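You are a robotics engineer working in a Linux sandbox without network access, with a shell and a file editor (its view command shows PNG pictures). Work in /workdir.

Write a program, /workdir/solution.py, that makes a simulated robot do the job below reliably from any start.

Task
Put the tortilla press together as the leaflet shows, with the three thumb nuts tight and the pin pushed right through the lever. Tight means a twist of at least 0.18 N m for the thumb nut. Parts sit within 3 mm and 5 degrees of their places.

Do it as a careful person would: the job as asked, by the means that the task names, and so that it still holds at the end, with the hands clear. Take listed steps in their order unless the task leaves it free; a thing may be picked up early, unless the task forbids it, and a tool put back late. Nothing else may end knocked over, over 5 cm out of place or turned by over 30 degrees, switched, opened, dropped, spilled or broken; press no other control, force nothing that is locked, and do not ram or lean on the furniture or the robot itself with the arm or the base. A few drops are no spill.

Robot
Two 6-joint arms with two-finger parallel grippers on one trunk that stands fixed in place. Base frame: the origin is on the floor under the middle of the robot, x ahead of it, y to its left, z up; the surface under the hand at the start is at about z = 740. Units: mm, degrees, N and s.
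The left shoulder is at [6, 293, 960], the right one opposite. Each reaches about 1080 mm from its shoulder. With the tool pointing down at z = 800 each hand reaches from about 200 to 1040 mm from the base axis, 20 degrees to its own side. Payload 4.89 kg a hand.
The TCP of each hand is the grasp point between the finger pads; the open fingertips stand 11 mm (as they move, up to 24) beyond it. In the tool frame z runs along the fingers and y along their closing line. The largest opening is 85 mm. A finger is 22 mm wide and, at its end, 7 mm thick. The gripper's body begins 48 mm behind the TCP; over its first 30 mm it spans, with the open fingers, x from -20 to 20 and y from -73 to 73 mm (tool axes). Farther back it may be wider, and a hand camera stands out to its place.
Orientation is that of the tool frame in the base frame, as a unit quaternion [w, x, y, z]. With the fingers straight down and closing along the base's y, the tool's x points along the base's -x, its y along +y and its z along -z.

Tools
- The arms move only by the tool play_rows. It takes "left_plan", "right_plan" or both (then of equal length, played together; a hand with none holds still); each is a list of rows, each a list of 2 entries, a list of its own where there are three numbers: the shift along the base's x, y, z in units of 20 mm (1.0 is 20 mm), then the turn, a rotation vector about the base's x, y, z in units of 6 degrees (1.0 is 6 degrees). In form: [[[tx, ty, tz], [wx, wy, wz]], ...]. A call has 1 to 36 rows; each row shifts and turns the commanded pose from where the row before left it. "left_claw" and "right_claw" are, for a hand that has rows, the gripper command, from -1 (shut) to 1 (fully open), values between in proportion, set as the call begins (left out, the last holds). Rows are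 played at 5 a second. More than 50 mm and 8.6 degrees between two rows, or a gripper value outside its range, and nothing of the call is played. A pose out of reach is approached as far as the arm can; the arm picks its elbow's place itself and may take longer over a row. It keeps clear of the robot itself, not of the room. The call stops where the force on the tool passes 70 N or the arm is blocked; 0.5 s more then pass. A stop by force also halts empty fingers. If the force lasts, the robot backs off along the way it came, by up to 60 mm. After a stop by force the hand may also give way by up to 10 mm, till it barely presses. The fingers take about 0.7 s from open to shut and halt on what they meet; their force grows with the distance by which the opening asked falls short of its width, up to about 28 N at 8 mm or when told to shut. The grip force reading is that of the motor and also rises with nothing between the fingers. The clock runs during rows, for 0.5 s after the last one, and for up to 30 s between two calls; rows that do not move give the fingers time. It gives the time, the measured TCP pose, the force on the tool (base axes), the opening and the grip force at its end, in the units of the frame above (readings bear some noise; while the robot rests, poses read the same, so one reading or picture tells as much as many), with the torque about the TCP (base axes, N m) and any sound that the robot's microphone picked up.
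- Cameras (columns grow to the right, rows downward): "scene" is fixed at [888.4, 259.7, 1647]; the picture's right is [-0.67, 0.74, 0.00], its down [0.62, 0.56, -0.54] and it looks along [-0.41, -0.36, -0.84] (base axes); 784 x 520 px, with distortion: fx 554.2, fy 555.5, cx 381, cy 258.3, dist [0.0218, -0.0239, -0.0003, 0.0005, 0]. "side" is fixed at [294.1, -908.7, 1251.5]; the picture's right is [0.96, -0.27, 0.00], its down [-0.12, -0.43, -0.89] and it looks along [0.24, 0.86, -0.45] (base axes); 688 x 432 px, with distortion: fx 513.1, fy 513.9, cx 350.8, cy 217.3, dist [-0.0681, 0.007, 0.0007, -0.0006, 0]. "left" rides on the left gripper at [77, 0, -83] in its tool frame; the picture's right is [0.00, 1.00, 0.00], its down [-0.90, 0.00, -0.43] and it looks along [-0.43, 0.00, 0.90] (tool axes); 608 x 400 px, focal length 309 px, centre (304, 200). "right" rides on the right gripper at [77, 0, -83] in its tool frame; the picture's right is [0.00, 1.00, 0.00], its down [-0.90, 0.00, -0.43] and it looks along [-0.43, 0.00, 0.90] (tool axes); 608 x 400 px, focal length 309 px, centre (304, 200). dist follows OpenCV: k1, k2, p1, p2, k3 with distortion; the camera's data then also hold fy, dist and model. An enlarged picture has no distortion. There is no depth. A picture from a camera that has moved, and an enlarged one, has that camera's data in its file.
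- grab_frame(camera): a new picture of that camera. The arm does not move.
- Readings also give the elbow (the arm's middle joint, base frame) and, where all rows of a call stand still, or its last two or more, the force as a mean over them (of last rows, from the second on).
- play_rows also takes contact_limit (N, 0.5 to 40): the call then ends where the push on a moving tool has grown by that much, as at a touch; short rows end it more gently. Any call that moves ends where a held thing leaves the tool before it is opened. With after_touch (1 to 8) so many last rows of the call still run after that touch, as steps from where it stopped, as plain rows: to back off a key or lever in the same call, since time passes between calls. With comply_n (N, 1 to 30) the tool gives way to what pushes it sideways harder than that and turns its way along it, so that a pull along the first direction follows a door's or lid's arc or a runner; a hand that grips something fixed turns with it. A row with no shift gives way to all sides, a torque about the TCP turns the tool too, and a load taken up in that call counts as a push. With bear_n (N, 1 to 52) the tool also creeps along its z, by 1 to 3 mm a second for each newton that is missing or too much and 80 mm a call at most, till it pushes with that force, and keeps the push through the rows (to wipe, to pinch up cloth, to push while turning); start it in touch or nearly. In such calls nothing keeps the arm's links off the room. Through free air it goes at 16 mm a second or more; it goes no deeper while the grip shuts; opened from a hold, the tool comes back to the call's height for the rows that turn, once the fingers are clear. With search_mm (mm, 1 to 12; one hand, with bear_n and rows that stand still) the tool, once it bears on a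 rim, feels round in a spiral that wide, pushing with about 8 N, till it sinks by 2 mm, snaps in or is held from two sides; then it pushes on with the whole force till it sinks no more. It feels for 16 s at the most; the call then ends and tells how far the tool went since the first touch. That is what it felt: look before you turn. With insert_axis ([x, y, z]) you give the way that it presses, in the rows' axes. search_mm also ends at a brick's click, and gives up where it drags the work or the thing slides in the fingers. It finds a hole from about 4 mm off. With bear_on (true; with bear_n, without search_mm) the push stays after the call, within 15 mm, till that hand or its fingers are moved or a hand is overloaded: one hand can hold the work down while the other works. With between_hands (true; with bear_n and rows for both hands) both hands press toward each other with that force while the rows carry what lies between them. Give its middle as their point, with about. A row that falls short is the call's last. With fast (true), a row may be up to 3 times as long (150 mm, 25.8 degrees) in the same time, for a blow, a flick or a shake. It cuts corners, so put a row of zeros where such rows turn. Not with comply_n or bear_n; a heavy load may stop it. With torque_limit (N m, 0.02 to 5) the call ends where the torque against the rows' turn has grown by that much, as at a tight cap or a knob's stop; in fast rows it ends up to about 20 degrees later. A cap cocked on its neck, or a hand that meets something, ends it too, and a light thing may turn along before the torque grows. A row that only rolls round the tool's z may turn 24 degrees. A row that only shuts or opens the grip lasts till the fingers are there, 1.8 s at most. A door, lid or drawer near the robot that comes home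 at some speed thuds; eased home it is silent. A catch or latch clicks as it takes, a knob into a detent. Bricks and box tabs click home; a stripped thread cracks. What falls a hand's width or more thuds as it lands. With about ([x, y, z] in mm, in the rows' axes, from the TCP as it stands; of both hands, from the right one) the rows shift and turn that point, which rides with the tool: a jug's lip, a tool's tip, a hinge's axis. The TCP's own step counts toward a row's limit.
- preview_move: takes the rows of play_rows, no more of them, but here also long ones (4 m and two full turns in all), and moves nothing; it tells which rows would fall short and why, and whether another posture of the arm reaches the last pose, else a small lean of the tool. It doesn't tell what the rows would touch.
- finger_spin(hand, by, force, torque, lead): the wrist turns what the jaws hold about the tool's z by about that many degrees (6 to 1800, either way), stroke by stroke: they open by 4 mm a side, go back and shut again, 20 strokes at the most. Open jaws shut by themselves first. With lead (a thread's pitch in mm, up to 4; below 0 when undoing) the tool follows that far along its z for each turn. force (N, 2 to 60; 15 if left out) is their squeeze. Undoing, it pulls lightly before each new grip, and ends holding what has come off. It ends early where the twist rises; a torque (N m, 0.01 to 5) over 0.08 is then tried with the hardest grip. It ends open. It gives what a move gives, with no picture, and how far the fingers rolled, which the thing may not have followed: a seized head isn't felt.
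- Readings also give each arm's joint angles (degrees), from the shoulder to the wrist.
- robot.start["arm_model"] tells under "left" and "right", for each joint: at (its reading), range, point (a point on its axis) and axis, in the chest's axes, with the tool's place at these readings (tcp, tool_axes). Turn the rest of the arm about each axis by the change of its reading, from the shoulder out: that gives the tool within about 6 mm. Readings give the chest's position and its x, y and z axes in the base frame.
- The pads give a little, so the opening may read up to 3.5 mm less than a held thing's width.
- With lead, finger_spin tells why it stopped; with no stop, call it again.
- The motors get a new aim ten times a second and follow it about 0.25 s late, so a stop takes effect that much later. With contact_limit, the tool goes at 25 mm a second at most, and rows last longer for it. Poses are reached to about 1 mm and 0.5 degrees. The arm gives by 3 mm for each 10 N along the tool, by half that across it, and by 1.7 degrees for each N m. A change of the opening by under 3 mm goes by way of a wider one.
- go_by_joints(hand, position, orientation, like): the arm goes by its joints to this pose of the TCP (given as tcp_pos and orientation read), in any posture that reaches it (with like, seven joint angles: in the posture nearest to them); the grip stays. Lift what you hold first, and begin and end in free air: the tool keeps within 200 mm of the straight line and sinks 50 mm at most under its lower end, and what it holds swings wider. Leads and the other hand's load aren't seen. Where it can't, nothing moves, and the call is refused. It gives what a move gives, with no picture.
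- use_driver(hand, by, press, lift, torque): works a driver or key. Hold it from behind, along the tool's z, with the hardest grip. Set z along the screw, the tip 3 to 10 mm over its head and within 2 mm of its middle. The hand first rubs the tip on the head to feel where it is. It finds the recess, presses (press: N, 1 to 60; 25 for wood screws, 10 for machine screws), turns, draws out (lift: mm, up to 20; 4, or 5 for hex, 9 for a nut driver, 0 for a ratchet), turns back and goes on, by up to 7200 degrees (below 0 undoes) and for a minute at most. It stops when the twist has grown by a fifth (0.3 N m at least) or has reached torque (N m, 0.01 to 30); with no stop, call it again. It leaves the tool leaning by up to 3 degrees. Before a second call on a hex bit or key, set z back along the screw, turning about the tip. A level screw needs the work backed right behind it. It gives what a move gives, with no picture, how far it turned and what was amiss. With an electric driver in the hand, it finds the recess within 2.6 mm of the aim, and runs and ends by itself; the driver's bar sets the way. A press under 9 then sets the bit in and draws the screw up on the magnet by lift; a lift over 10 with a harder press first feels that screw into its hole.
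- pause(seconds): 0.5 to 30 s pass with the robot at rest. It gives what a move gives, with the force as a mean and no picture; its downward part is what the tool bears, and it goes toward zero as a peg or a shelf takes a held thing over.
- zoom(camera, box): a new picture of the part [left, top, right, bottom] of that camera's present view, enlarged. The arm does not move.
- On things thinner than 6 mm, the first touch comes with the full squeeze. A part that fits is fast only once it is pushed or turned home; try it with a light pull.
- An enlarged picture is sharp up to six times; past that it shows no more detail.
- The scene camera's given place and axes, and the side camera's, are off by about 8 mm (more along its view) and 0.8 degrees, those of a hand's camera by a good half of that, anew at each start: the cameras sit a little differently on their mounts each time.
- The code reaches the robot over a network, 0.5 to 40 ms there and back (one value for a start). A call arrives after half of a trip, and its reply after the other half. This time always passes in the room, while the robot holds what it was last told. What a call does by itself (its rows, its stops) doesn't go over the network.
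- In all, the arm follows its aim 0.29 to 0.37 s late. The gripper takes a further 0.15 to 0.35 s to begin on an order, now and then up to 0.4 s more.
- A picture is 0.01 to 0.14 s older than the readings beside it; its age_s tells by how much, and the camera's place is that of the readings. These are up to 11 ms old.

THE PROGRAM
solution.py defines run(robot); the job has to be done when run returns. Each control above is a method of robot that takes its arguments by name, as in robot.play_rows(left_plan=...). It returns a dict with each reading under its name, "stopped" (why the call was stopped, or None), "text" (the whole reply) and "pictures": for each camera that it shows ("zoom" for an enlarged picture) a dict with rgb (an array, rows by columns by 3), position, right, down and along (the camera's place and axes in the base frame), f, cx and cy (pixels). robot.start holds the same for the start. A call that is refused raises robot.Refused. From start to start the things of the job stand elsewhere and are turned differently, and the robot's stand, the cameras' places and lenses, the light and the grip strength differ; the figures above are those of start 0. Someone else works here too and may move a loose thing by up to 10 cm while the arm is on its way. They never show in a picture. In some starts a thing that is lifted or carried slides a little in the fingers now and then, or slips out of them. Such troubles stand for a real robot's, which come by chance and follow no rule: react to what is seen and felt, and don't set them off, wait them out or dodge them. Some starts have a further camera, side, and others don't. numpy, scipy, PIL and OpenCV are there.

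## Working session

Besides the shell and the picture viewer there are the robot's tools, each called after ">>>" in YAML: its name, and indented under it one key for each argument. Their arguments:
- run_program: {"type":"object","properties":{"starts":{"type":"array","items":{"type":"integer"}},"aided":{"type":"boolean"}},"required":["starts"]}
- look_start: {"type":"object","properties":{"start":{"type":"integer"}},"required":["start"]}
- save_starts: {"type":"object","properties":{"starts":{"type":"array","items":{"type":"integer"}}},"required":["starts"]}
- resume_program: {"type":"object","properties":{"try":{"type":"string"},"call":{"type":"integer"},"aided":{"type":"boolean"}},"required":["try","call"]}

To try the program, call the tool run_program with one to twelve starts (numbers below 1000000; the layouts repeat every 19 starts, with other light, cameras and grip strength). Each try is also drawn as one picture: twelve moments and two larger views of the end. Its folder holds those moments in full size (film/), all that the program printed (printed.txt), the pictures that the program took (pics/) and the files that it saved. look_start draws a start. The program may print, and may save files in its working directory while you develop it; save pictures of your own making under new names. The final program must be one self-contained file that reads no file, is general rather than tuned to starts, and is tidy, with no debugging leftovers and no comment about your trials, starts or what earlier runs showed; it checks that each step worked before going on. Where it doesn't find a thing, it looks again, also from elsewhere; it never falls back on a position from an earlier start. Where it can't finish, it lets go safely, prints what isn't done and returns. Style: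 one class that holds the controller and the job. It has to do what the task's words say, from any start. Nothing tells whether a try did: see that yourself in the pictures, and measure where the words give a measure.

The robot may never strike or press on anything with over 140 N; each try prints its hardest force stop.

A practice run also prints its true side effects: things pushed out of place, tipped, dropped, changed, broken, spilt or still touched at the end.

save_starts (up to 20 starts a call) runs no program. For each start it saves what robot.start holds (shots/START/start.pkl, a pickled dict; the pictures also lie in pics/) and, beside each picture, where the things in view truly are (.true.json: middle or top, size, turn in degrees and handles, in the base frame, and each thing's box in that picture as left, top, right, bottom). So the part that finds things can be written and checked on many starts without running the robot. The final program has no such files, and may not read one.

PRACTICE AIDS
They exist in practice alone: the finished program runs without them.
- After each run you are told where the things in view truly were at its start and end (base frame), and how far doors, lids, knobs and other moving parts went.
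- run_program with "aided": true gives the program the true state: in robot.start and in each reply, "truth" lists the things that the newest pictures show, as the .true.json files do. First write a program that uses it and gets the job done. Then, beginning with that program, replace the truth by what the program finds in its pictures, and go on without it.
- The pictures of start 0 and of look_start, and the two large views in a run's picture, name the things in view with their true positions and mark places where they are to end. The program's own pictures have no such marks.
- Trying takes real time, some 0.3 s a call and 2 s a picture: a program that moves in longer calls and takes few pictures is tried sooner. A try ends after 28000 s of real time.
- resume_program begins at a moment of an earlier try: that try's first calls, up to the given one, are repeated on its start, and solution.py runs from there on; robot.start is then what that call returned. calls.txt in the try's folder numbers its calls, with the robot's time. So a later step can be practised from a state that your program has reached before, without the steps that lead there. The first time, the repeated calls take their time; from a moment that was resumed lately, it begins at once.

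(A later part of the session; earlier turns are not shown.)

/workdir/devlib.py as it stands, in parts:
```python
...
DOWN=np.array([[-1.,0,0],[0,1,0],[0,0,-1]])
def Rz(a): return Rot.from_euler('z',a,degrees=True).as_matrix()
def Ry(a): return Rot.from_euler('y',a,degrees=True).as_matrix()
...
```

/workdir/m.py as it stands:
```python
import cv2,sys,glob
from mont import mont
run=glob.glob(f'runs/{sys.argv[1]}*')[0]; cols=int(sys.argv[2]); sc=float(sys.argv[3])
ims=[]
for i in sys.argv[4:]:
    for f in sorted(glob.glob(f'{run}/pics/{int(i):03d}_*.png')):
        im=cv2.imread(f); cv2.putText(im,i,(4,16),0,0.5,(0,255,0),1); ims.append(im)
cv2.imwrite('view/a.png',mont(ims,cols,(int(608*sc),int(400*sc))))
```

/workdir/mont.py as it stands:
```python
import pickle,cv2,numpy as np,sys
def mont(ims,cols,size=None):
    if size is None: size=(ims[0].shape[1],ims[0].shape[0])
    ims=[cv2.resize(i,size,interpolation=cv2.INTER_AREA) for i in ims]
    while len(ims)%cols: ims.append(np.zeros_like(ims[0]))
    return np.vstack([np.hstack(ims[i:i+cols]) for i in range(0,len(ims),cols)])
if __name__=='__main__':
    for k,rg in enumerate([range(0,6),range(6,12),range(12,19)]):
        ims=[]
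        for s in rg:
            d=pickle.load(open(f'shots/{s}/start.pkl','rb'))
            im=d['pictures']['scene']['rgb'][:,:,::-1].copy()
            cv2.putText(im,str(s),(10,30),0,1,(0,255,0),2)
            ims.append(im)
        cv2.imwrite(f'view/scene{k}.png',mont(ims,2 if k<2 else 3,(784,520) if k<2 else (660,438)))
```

View /workdir/view/a.png

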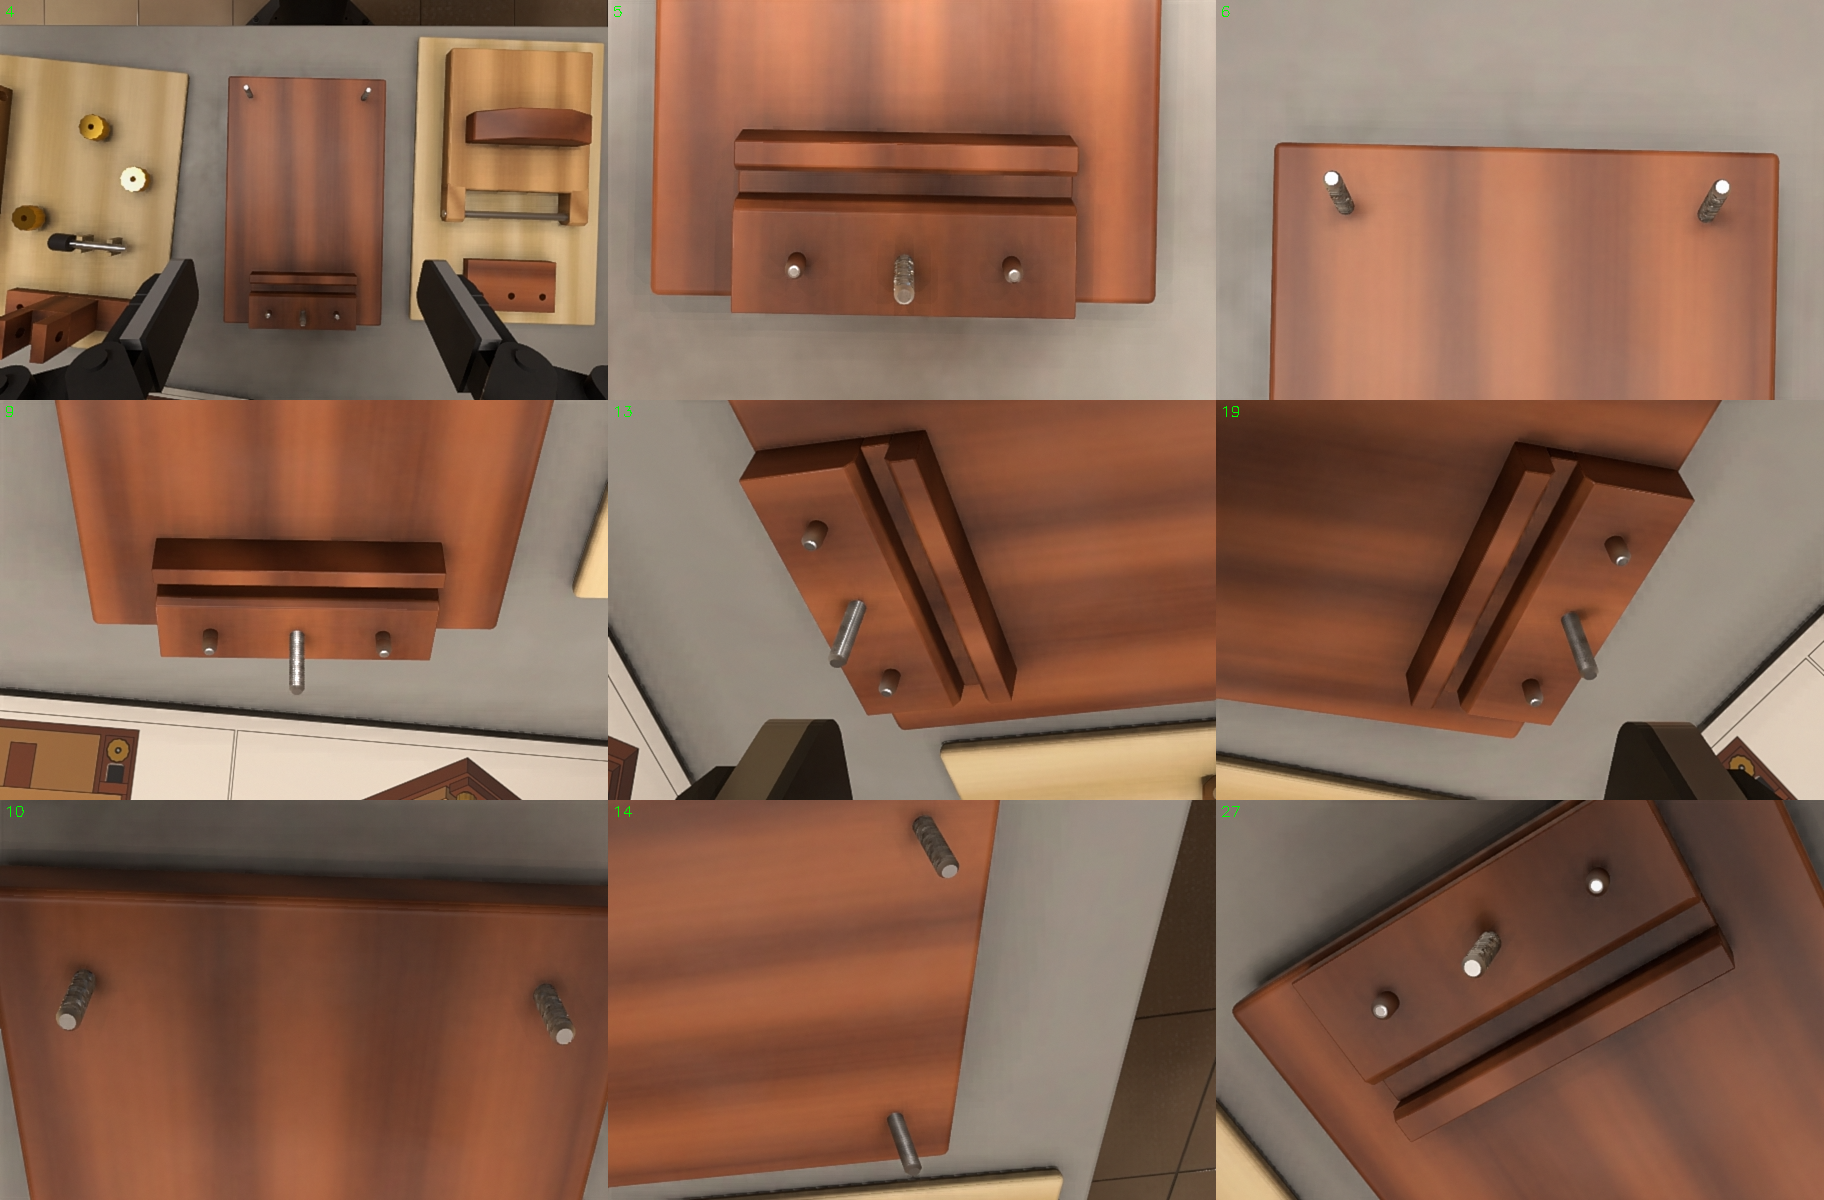

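```bash
cd /workdir; python3 m.py 003 3 1 34 40 47 35 41 48 49 50 51; cp view/a.png view/b.png;  python3 m.py 003 3 1 64 65 66 70 71 72 75 76 77
```

```text
(no output)
```

View /workdir/view/b.png

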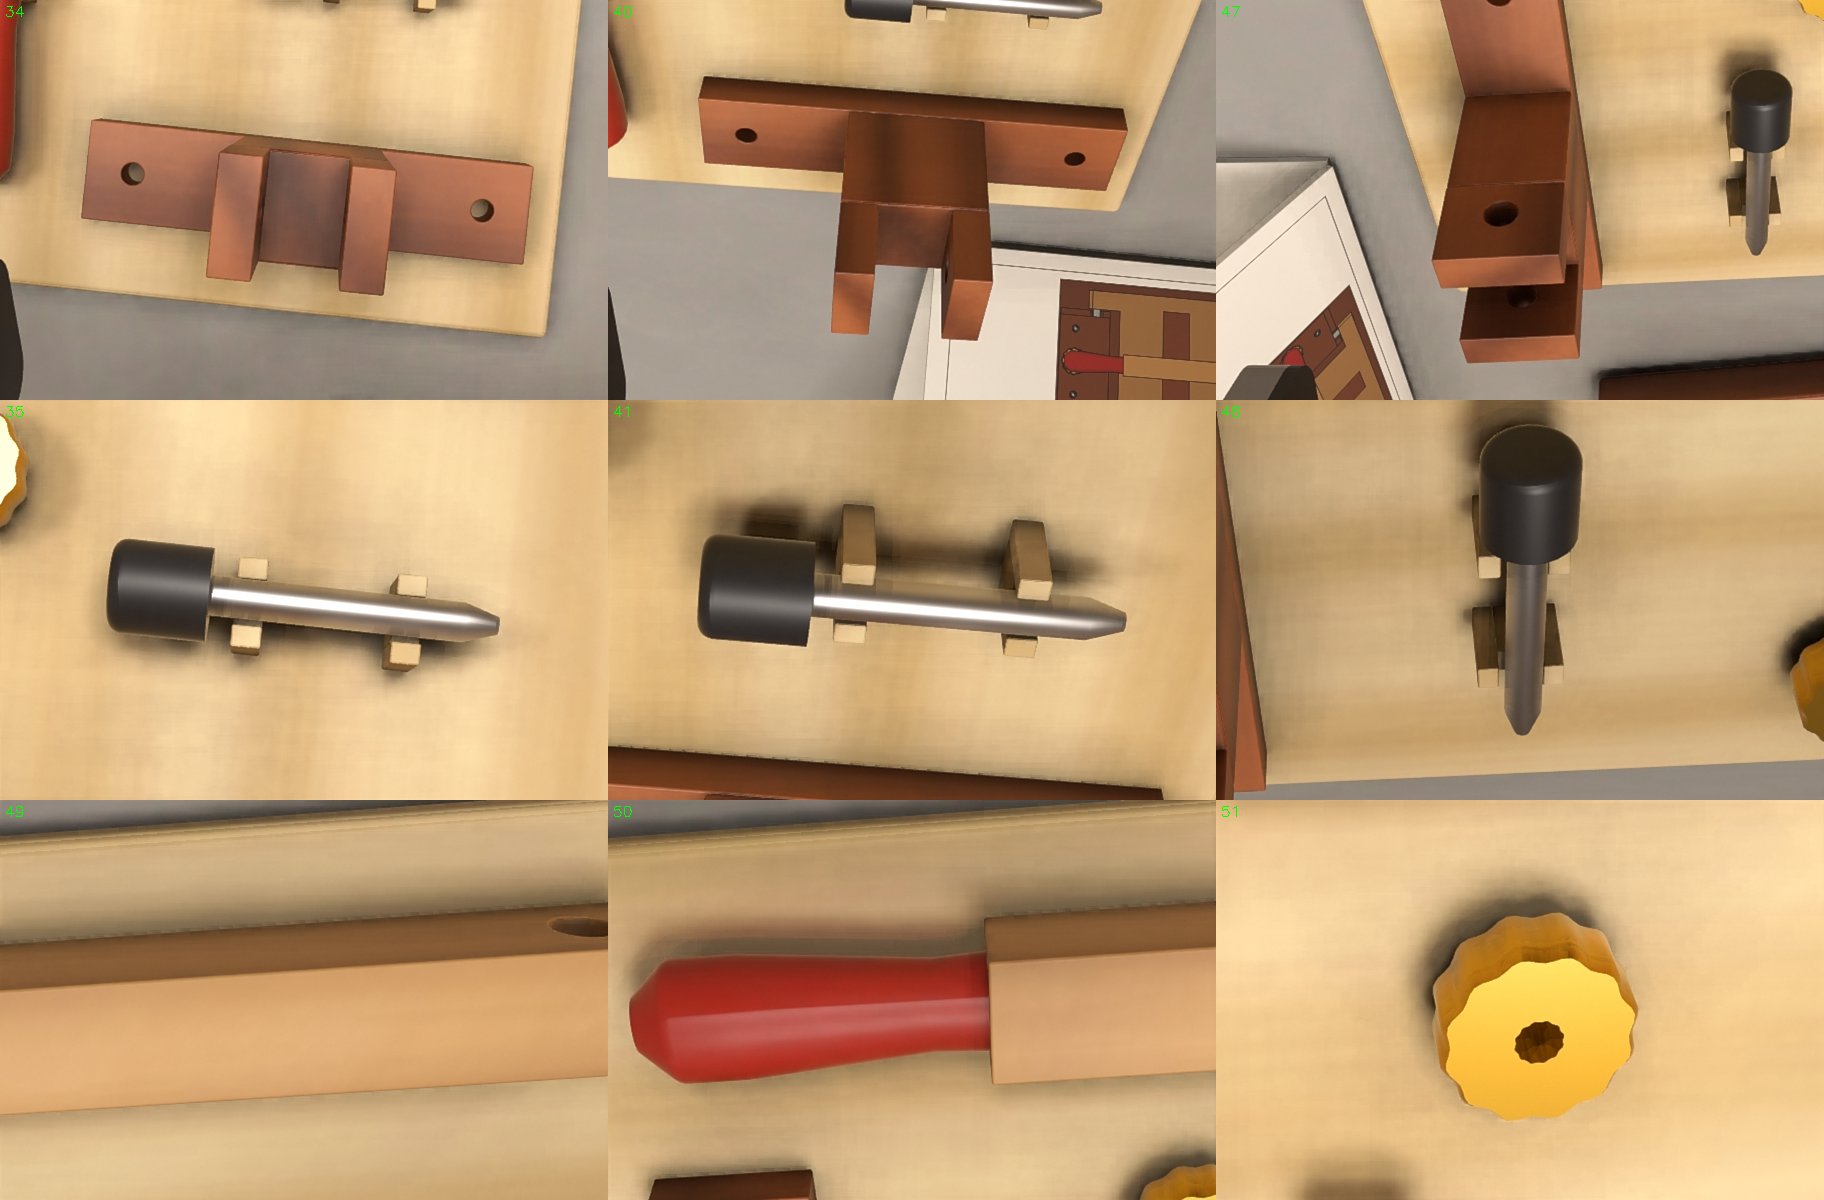

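View /workdir/view/a.png

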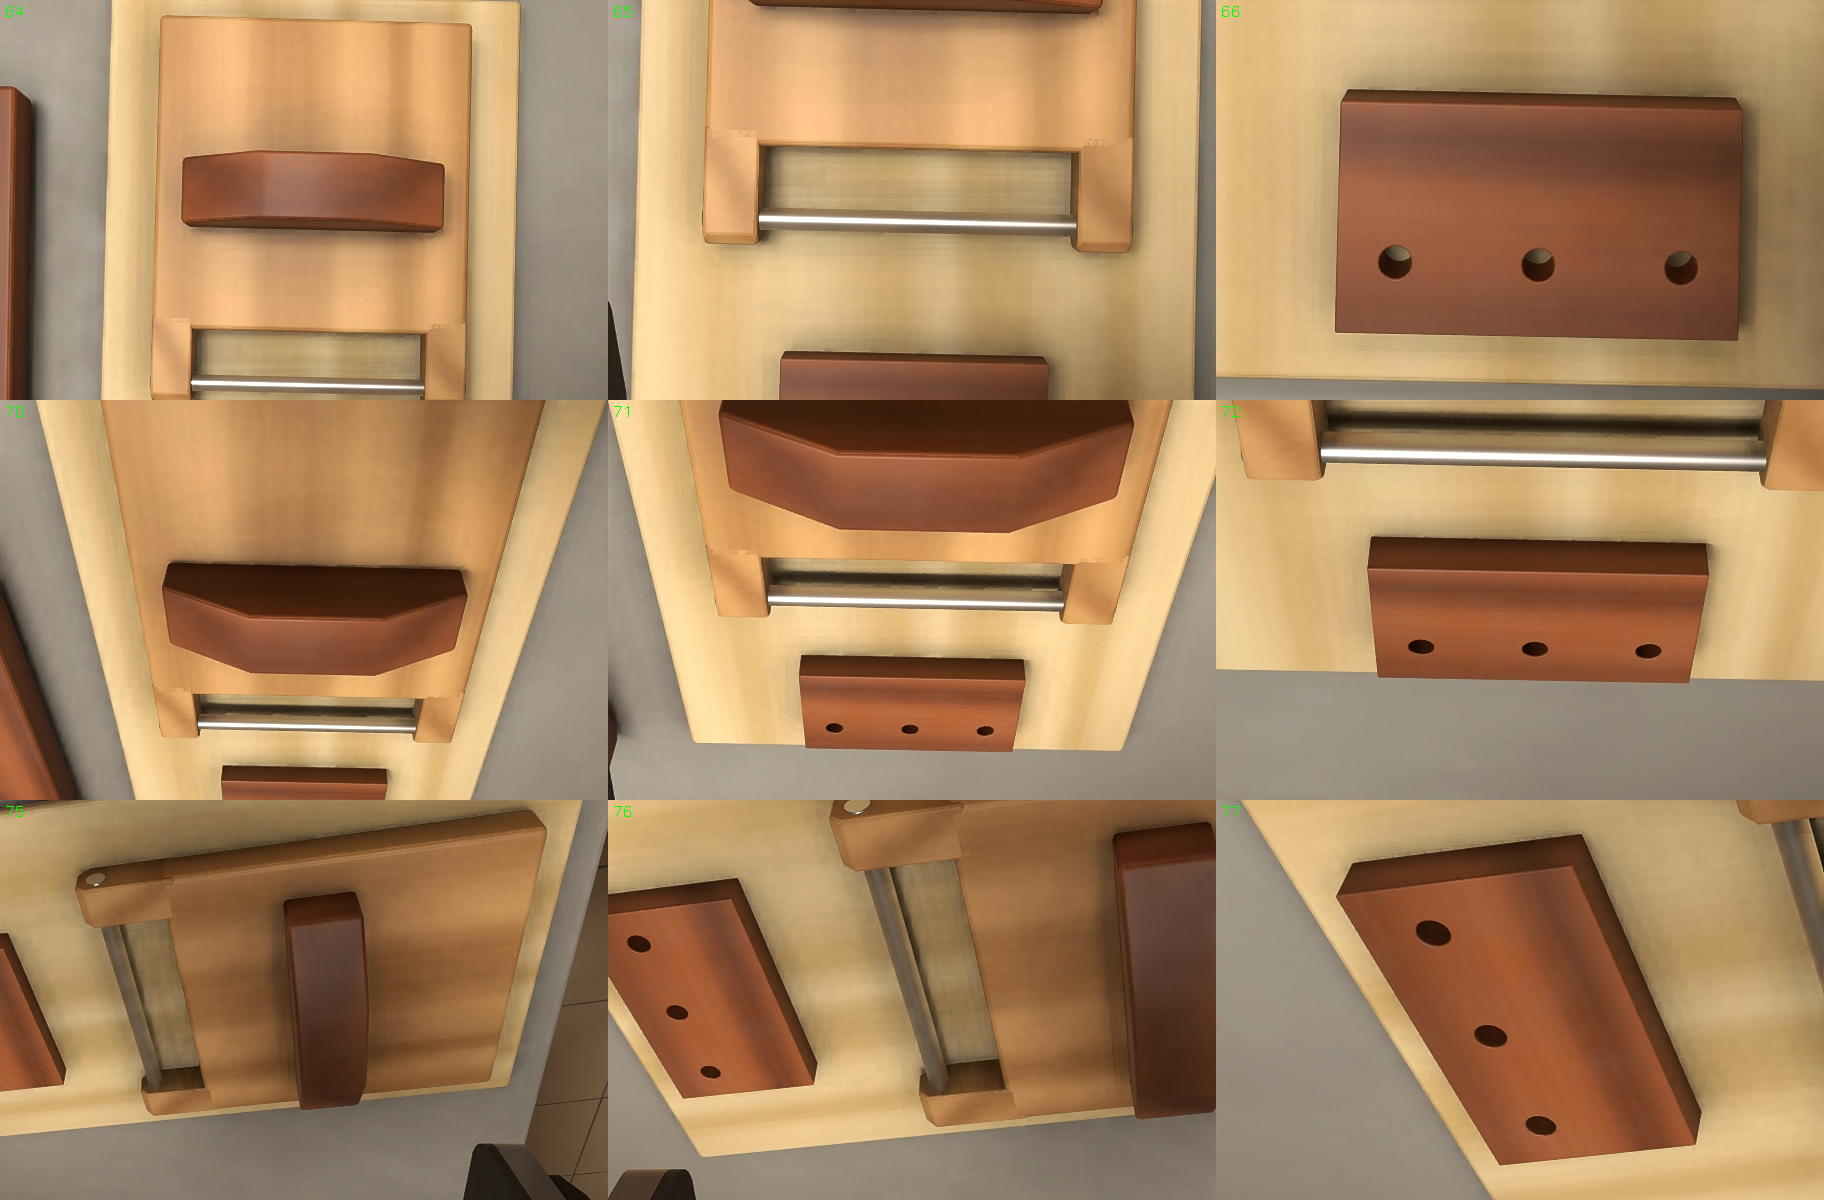

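```bash
cd /workdir; cat > ba.py <<'E'
import json,glob,numpy as np
from scipy.spatial.transform import Rotation as Rot
from scipy.optimize import least_squares
from devlib import *
np.set_printoptions(suppress=True,precision=2,linewidth=150)
def cam(i,run='003'):
    return json.load(open(glob.glob(f'runs/{run}*/pics/{i:03d}_*.json')[0]))
M=np.array([[0,1,0],[-0.9026,0,-0.4305],[-0.4305,0,0.9026]]).T  # cam axes in tool
cmd={4:([532.8,-22,986.9],0,0),8:([382.2,-22,956.7],0,40),12:([478.7,-137,956.7],80,40),18:([478.7,93,956.7],-80,40),26:([569.8,-62.9,974.1],150,30),33:([616.8,-260,967.4],0,0),39:([471.2,-260,935.1],0,45),46:([563.6,-370.1,935.1],80,45),55:([563.6,-149.9,935.1],-80,45),63:([512.8,208,981.9],0,0),69:([353,208,943.7],0,45),74:([457.1,83.9,943.7],80,45),81:([457.1,332.1,943.7],-80,45)}
err={4:[-1.3,-.1,-.6,-.39,-.07,-.15],8:[.3,-.4,.2,.3,-.2,.38],12:[0,-.4,0,-.33,-.19,.16],18:[-.7,-.2,.1,.2,.23,.04],26:[-.7,-.4,-.2,.03,-.24,-.16],33:[-1,.5,-.7,-.22,-.32,.05],39:[.7,-1,0,.09,.16,.13],46:[.3,.4,-.3,.12,.21,.08],55:[-.5,.5,-.4,-.22,.02,.29],63:[.2,-.8,-.4,.45,.15,-.1],69:[-1.4,.5,-1,-.66,-.31,-.23],74:[.8,-.8,.6,-.26,.35,-.07],81:[-.2,.3,0,.02,.39,-.11]}
for i,(p,y,pi) in cmd.items():
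    c=cam(i); Rc=np.array([c['right'],c['down'],c['along']]).T; R=Rc@M.T
    t=np.array(c['position'])-R@[77,0,-83]
    R0=Rz(y)@Ry(-(pi-25.5))@DOWN
    e=np.r_[t-p,Rot.from_matrix(R@R0.T).as_rotvec(degrees=True)]
    print(i,e,'| reading-cam',np.array(err[i])-e)
obs={'bk-':{5:(123,312),9:(162,256),13:(133,80),19:(335,324)},'bk+':{5:(467,318),9:(430,260),13:(260,315),19:(477,99),27:(77,184)},
'stud':{5:(296,294),9:(297,289),13:(231,260),19:(373,273),27:(256,168)},'d-':{5:(186,271),9:(209,252),13:(203,142),19:(320,300),27:(380,85)},'d+':{5:(406,275),9:(384,254),13:(279,290),19:(406,159),27:(166,211)},
's-':{6:(116,178),10:(68,221),14:(342,71)},'s+':{6:(506,187),10:(565,236),14:(304,369)},
'fw-':{5:(127,140),9:(152,171)},'fw+':{5:(469,146),9:(445,174),13:(403,301)},'fb-':{5:(134,130),9:(156,139),13:(317,31)},'fb+':{5:(465,135),9:(443,143),13:(408,270),19:(301,42)},
'c-':{5:(45,293),9:(94,222)},'c+':{5:(547,303),9:(497,228),13:(294,329)},'n-':{6:(60,143)},'n+':{6:(563,154),14:(340,353)},'pf-':{5:(125,210),9:(156,198),13:(244,60)},'pf+':{5:(468,214),9:(439,201),13:(347,303),19:(371,74)}}
del obs['n-']
names=list(obs)
def res(x):
    dR=Rot.from_rotvec(x[3:6],degrees=True).as_matrix(); out=[]
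    for k,n in enumerate(names):
        P=x[6+3*k:9+3*k]
        for i,uv in obs[n].items():
            c=cam(i); Rc=np.array([c['right'],c['down'],c['along']]).T
            q=(Rc@dR).T@(P-np.array(c['position'])-Rc@x[:3])
            out+=[c['f']*q[0]/q[2]+c['cx']-uv[0],c['f']*q[1]/q[2]+c['cy']-uv[1]]
    return np.r_[out,x[:3]/5,x[3:6]/.5]
s=least_squares(res,np.r_[np.zeros(6),np.tile([600,-20,780.],len(names))],loss='soft_l1')
print(s.x[:6],np.round(s.fun,1))
for k,n in enumerate(names): print(n,s.x[6+3*k:9+3*k],Rz(1)@(s.x[6+3*k:9+3*k]-[499,-22,740]))
E
python3 ba.py
```

```text
4 [-1.13 -0.89 -0.83 -0.36  0.1  -0.2 ] | reading-cam [-0.17  0.79  0.23 -0.03 -0.17  0.05]
8 [ 0.66 -1.02 -0.12  0.26 -0.03  0.36] | reading-cam [-0.36  0.62  0.32  0.04 -0.17  0.02]
12 [ 0.39 -0.85 -0.29 -0.43 -0.    0.1 ] | reading-cam [-0.39  0.45  0.29  0.1  -0.19  0.06]
18 [-0.26 -0.63  0.15  0.11  0.29  0.12] | reading-cam [-0.44  0.43 -0.05  0.09 -0.06 -0.08]
26 [-0.45 -0.96 -0.06 -0.09 -0.07 -0.1 ] | reading-cam [-0.25  0.56 -0.14  0.12 -0.17 -0.06]
33 [-0.56 -0.14 -1.08 -0.19 -0.14  0.05] | reading-cam [-0.44  0.64  0.38 -0.03 -0.18  0.  ]
39 [ 0.95 -1.62  0.11  0.1   0.26  0.16] | reading-cam [-0.25  0.62 -0.11 -0.01 -0.1  -0.03]
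46 [ 0.79 -0.   -0.22  0.11  0.28  0.1 ] | reading-cam [-0.49  0.4  -0.08  0.01 -0.07 -0.02]
55 [-0.01 -0.1  -0.15 -0.25  0.16  0.3 ] | reading-cam [-0.49  0.6  -0.25  0.03 -0.14 -0.01]
63 [-0.39 -0.59  0.52  0.36  0.19 -0.11] | reading-cam [ 0.59 -0.21 -0.92  0.09 -0.04  0.01]
69 [-1.92  0.54 -0.07 -0.72 -0.21 -0.23] | reading-cam [ 0.52 -0.04 -0.93  0.06 -0.1   0.  ]
74 [ 0.04 -0.14  1.61 -0.3   0.43 -0.07] | reading-cam [ 0.76 -0.66 -1.01  0.04 -0.08  0.  ]
81 [-0.36  0.53  1.27  0.03  0.46 -0.09] | reading-cam [ 0.16 -0.23 -1.27 -0.01 -0.07 -0.02]
[-1.25 -1.03 -3.14 -0.14  0.23 -0.09] [ 1.  -0.4 -0.5  0.1 -1.8  0.2 -0.8 -0.2  0.1  0.3 -0.  -0.2  0.9 -0.2  0.   0.4 -0.2 -0.2  0.5 -0.1  0.3  0.3 -0.8  1.4 -0.7 -0.6  1.3 -0.6  0.3
 -0.3  0.3 -1.6 -0.5  2.3 -1.1  0.5  0.1 -0.9  0.1  0.2  0.1 -1.   0.3  1.5 -1.3  0.5 -0.4 -1.2  1.2  0.4 -1.  -0.1  0.2  0.2  1.2  2.  -1.7 -0.4
  1.1  0.7  0.2  0.  -0.2  0.   0.1  0.6 -0.1  0.4  1.4 -0.5  0.5 -0.4 -0.2  0.5 -0.2 -0.3 -0.9  2.4 -0.3  0.8  0.8  0.4 -0.8 -1.7 -0.6 -0.   0.8
 -0.1  0.5  0.2 -1.  -0.1  0.2  0.1  0.  -0.1 -0.1 -0.   1.2 -7.4 -0.6  0.1 -2.8  0.1  0.1 -1.3 -0.   1.9  0.9 -3.8  3.8  0.2 -0.2 -0.2 -0.6 -0.3
  0.5 -0.2]
bk- [628.64 -80.96 780.44] [130.65 -56.68  40.44]
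bk+ [630.9   29.09 780.6 ] [130.99  53.38  40.6 ]
stud [612.78 -25.42 806.22] [113.82  -1.43  66.22]
d- [612.29 -59.91 789.18] [113.93 -35.92  49.18]
d+ [613.74   8.65 789.3 ] [114.19  32.65  49.3 ]
s- [385.48 -80.66 791.22] [-112.47  -60.64   51.22]
s+ [388.74  40.35 790.34] [-111.33   60.41   50.34]
fw- [573.26 -79.58 781.77] [ 75.26 -56.28  41.77]
fw+ [575.72  29.75 781.15] [75.8  53.08 41.15]
fb- [573.56 -79.89 766.1 ] [ 75.56 -56.58  26.1 ]
fb+ [576.55  30.73 765.4 ] [76.62 54.07 25.4 ]
c- [ 629.61 -111.09  762.82] [132.15 -86.79  22.82]
c+ [633.28  59.23 762.97] [132.84  83.56  22.97]
n+ [367.59  64.74 763.76] [-132.9    84.44   23.76]
pf- [594.51 -80.66 777.68] [ 96.52 -56.98  37.68]
pf+ [598.19  30.09 776.96] [98.27 53.81 36.96]
```

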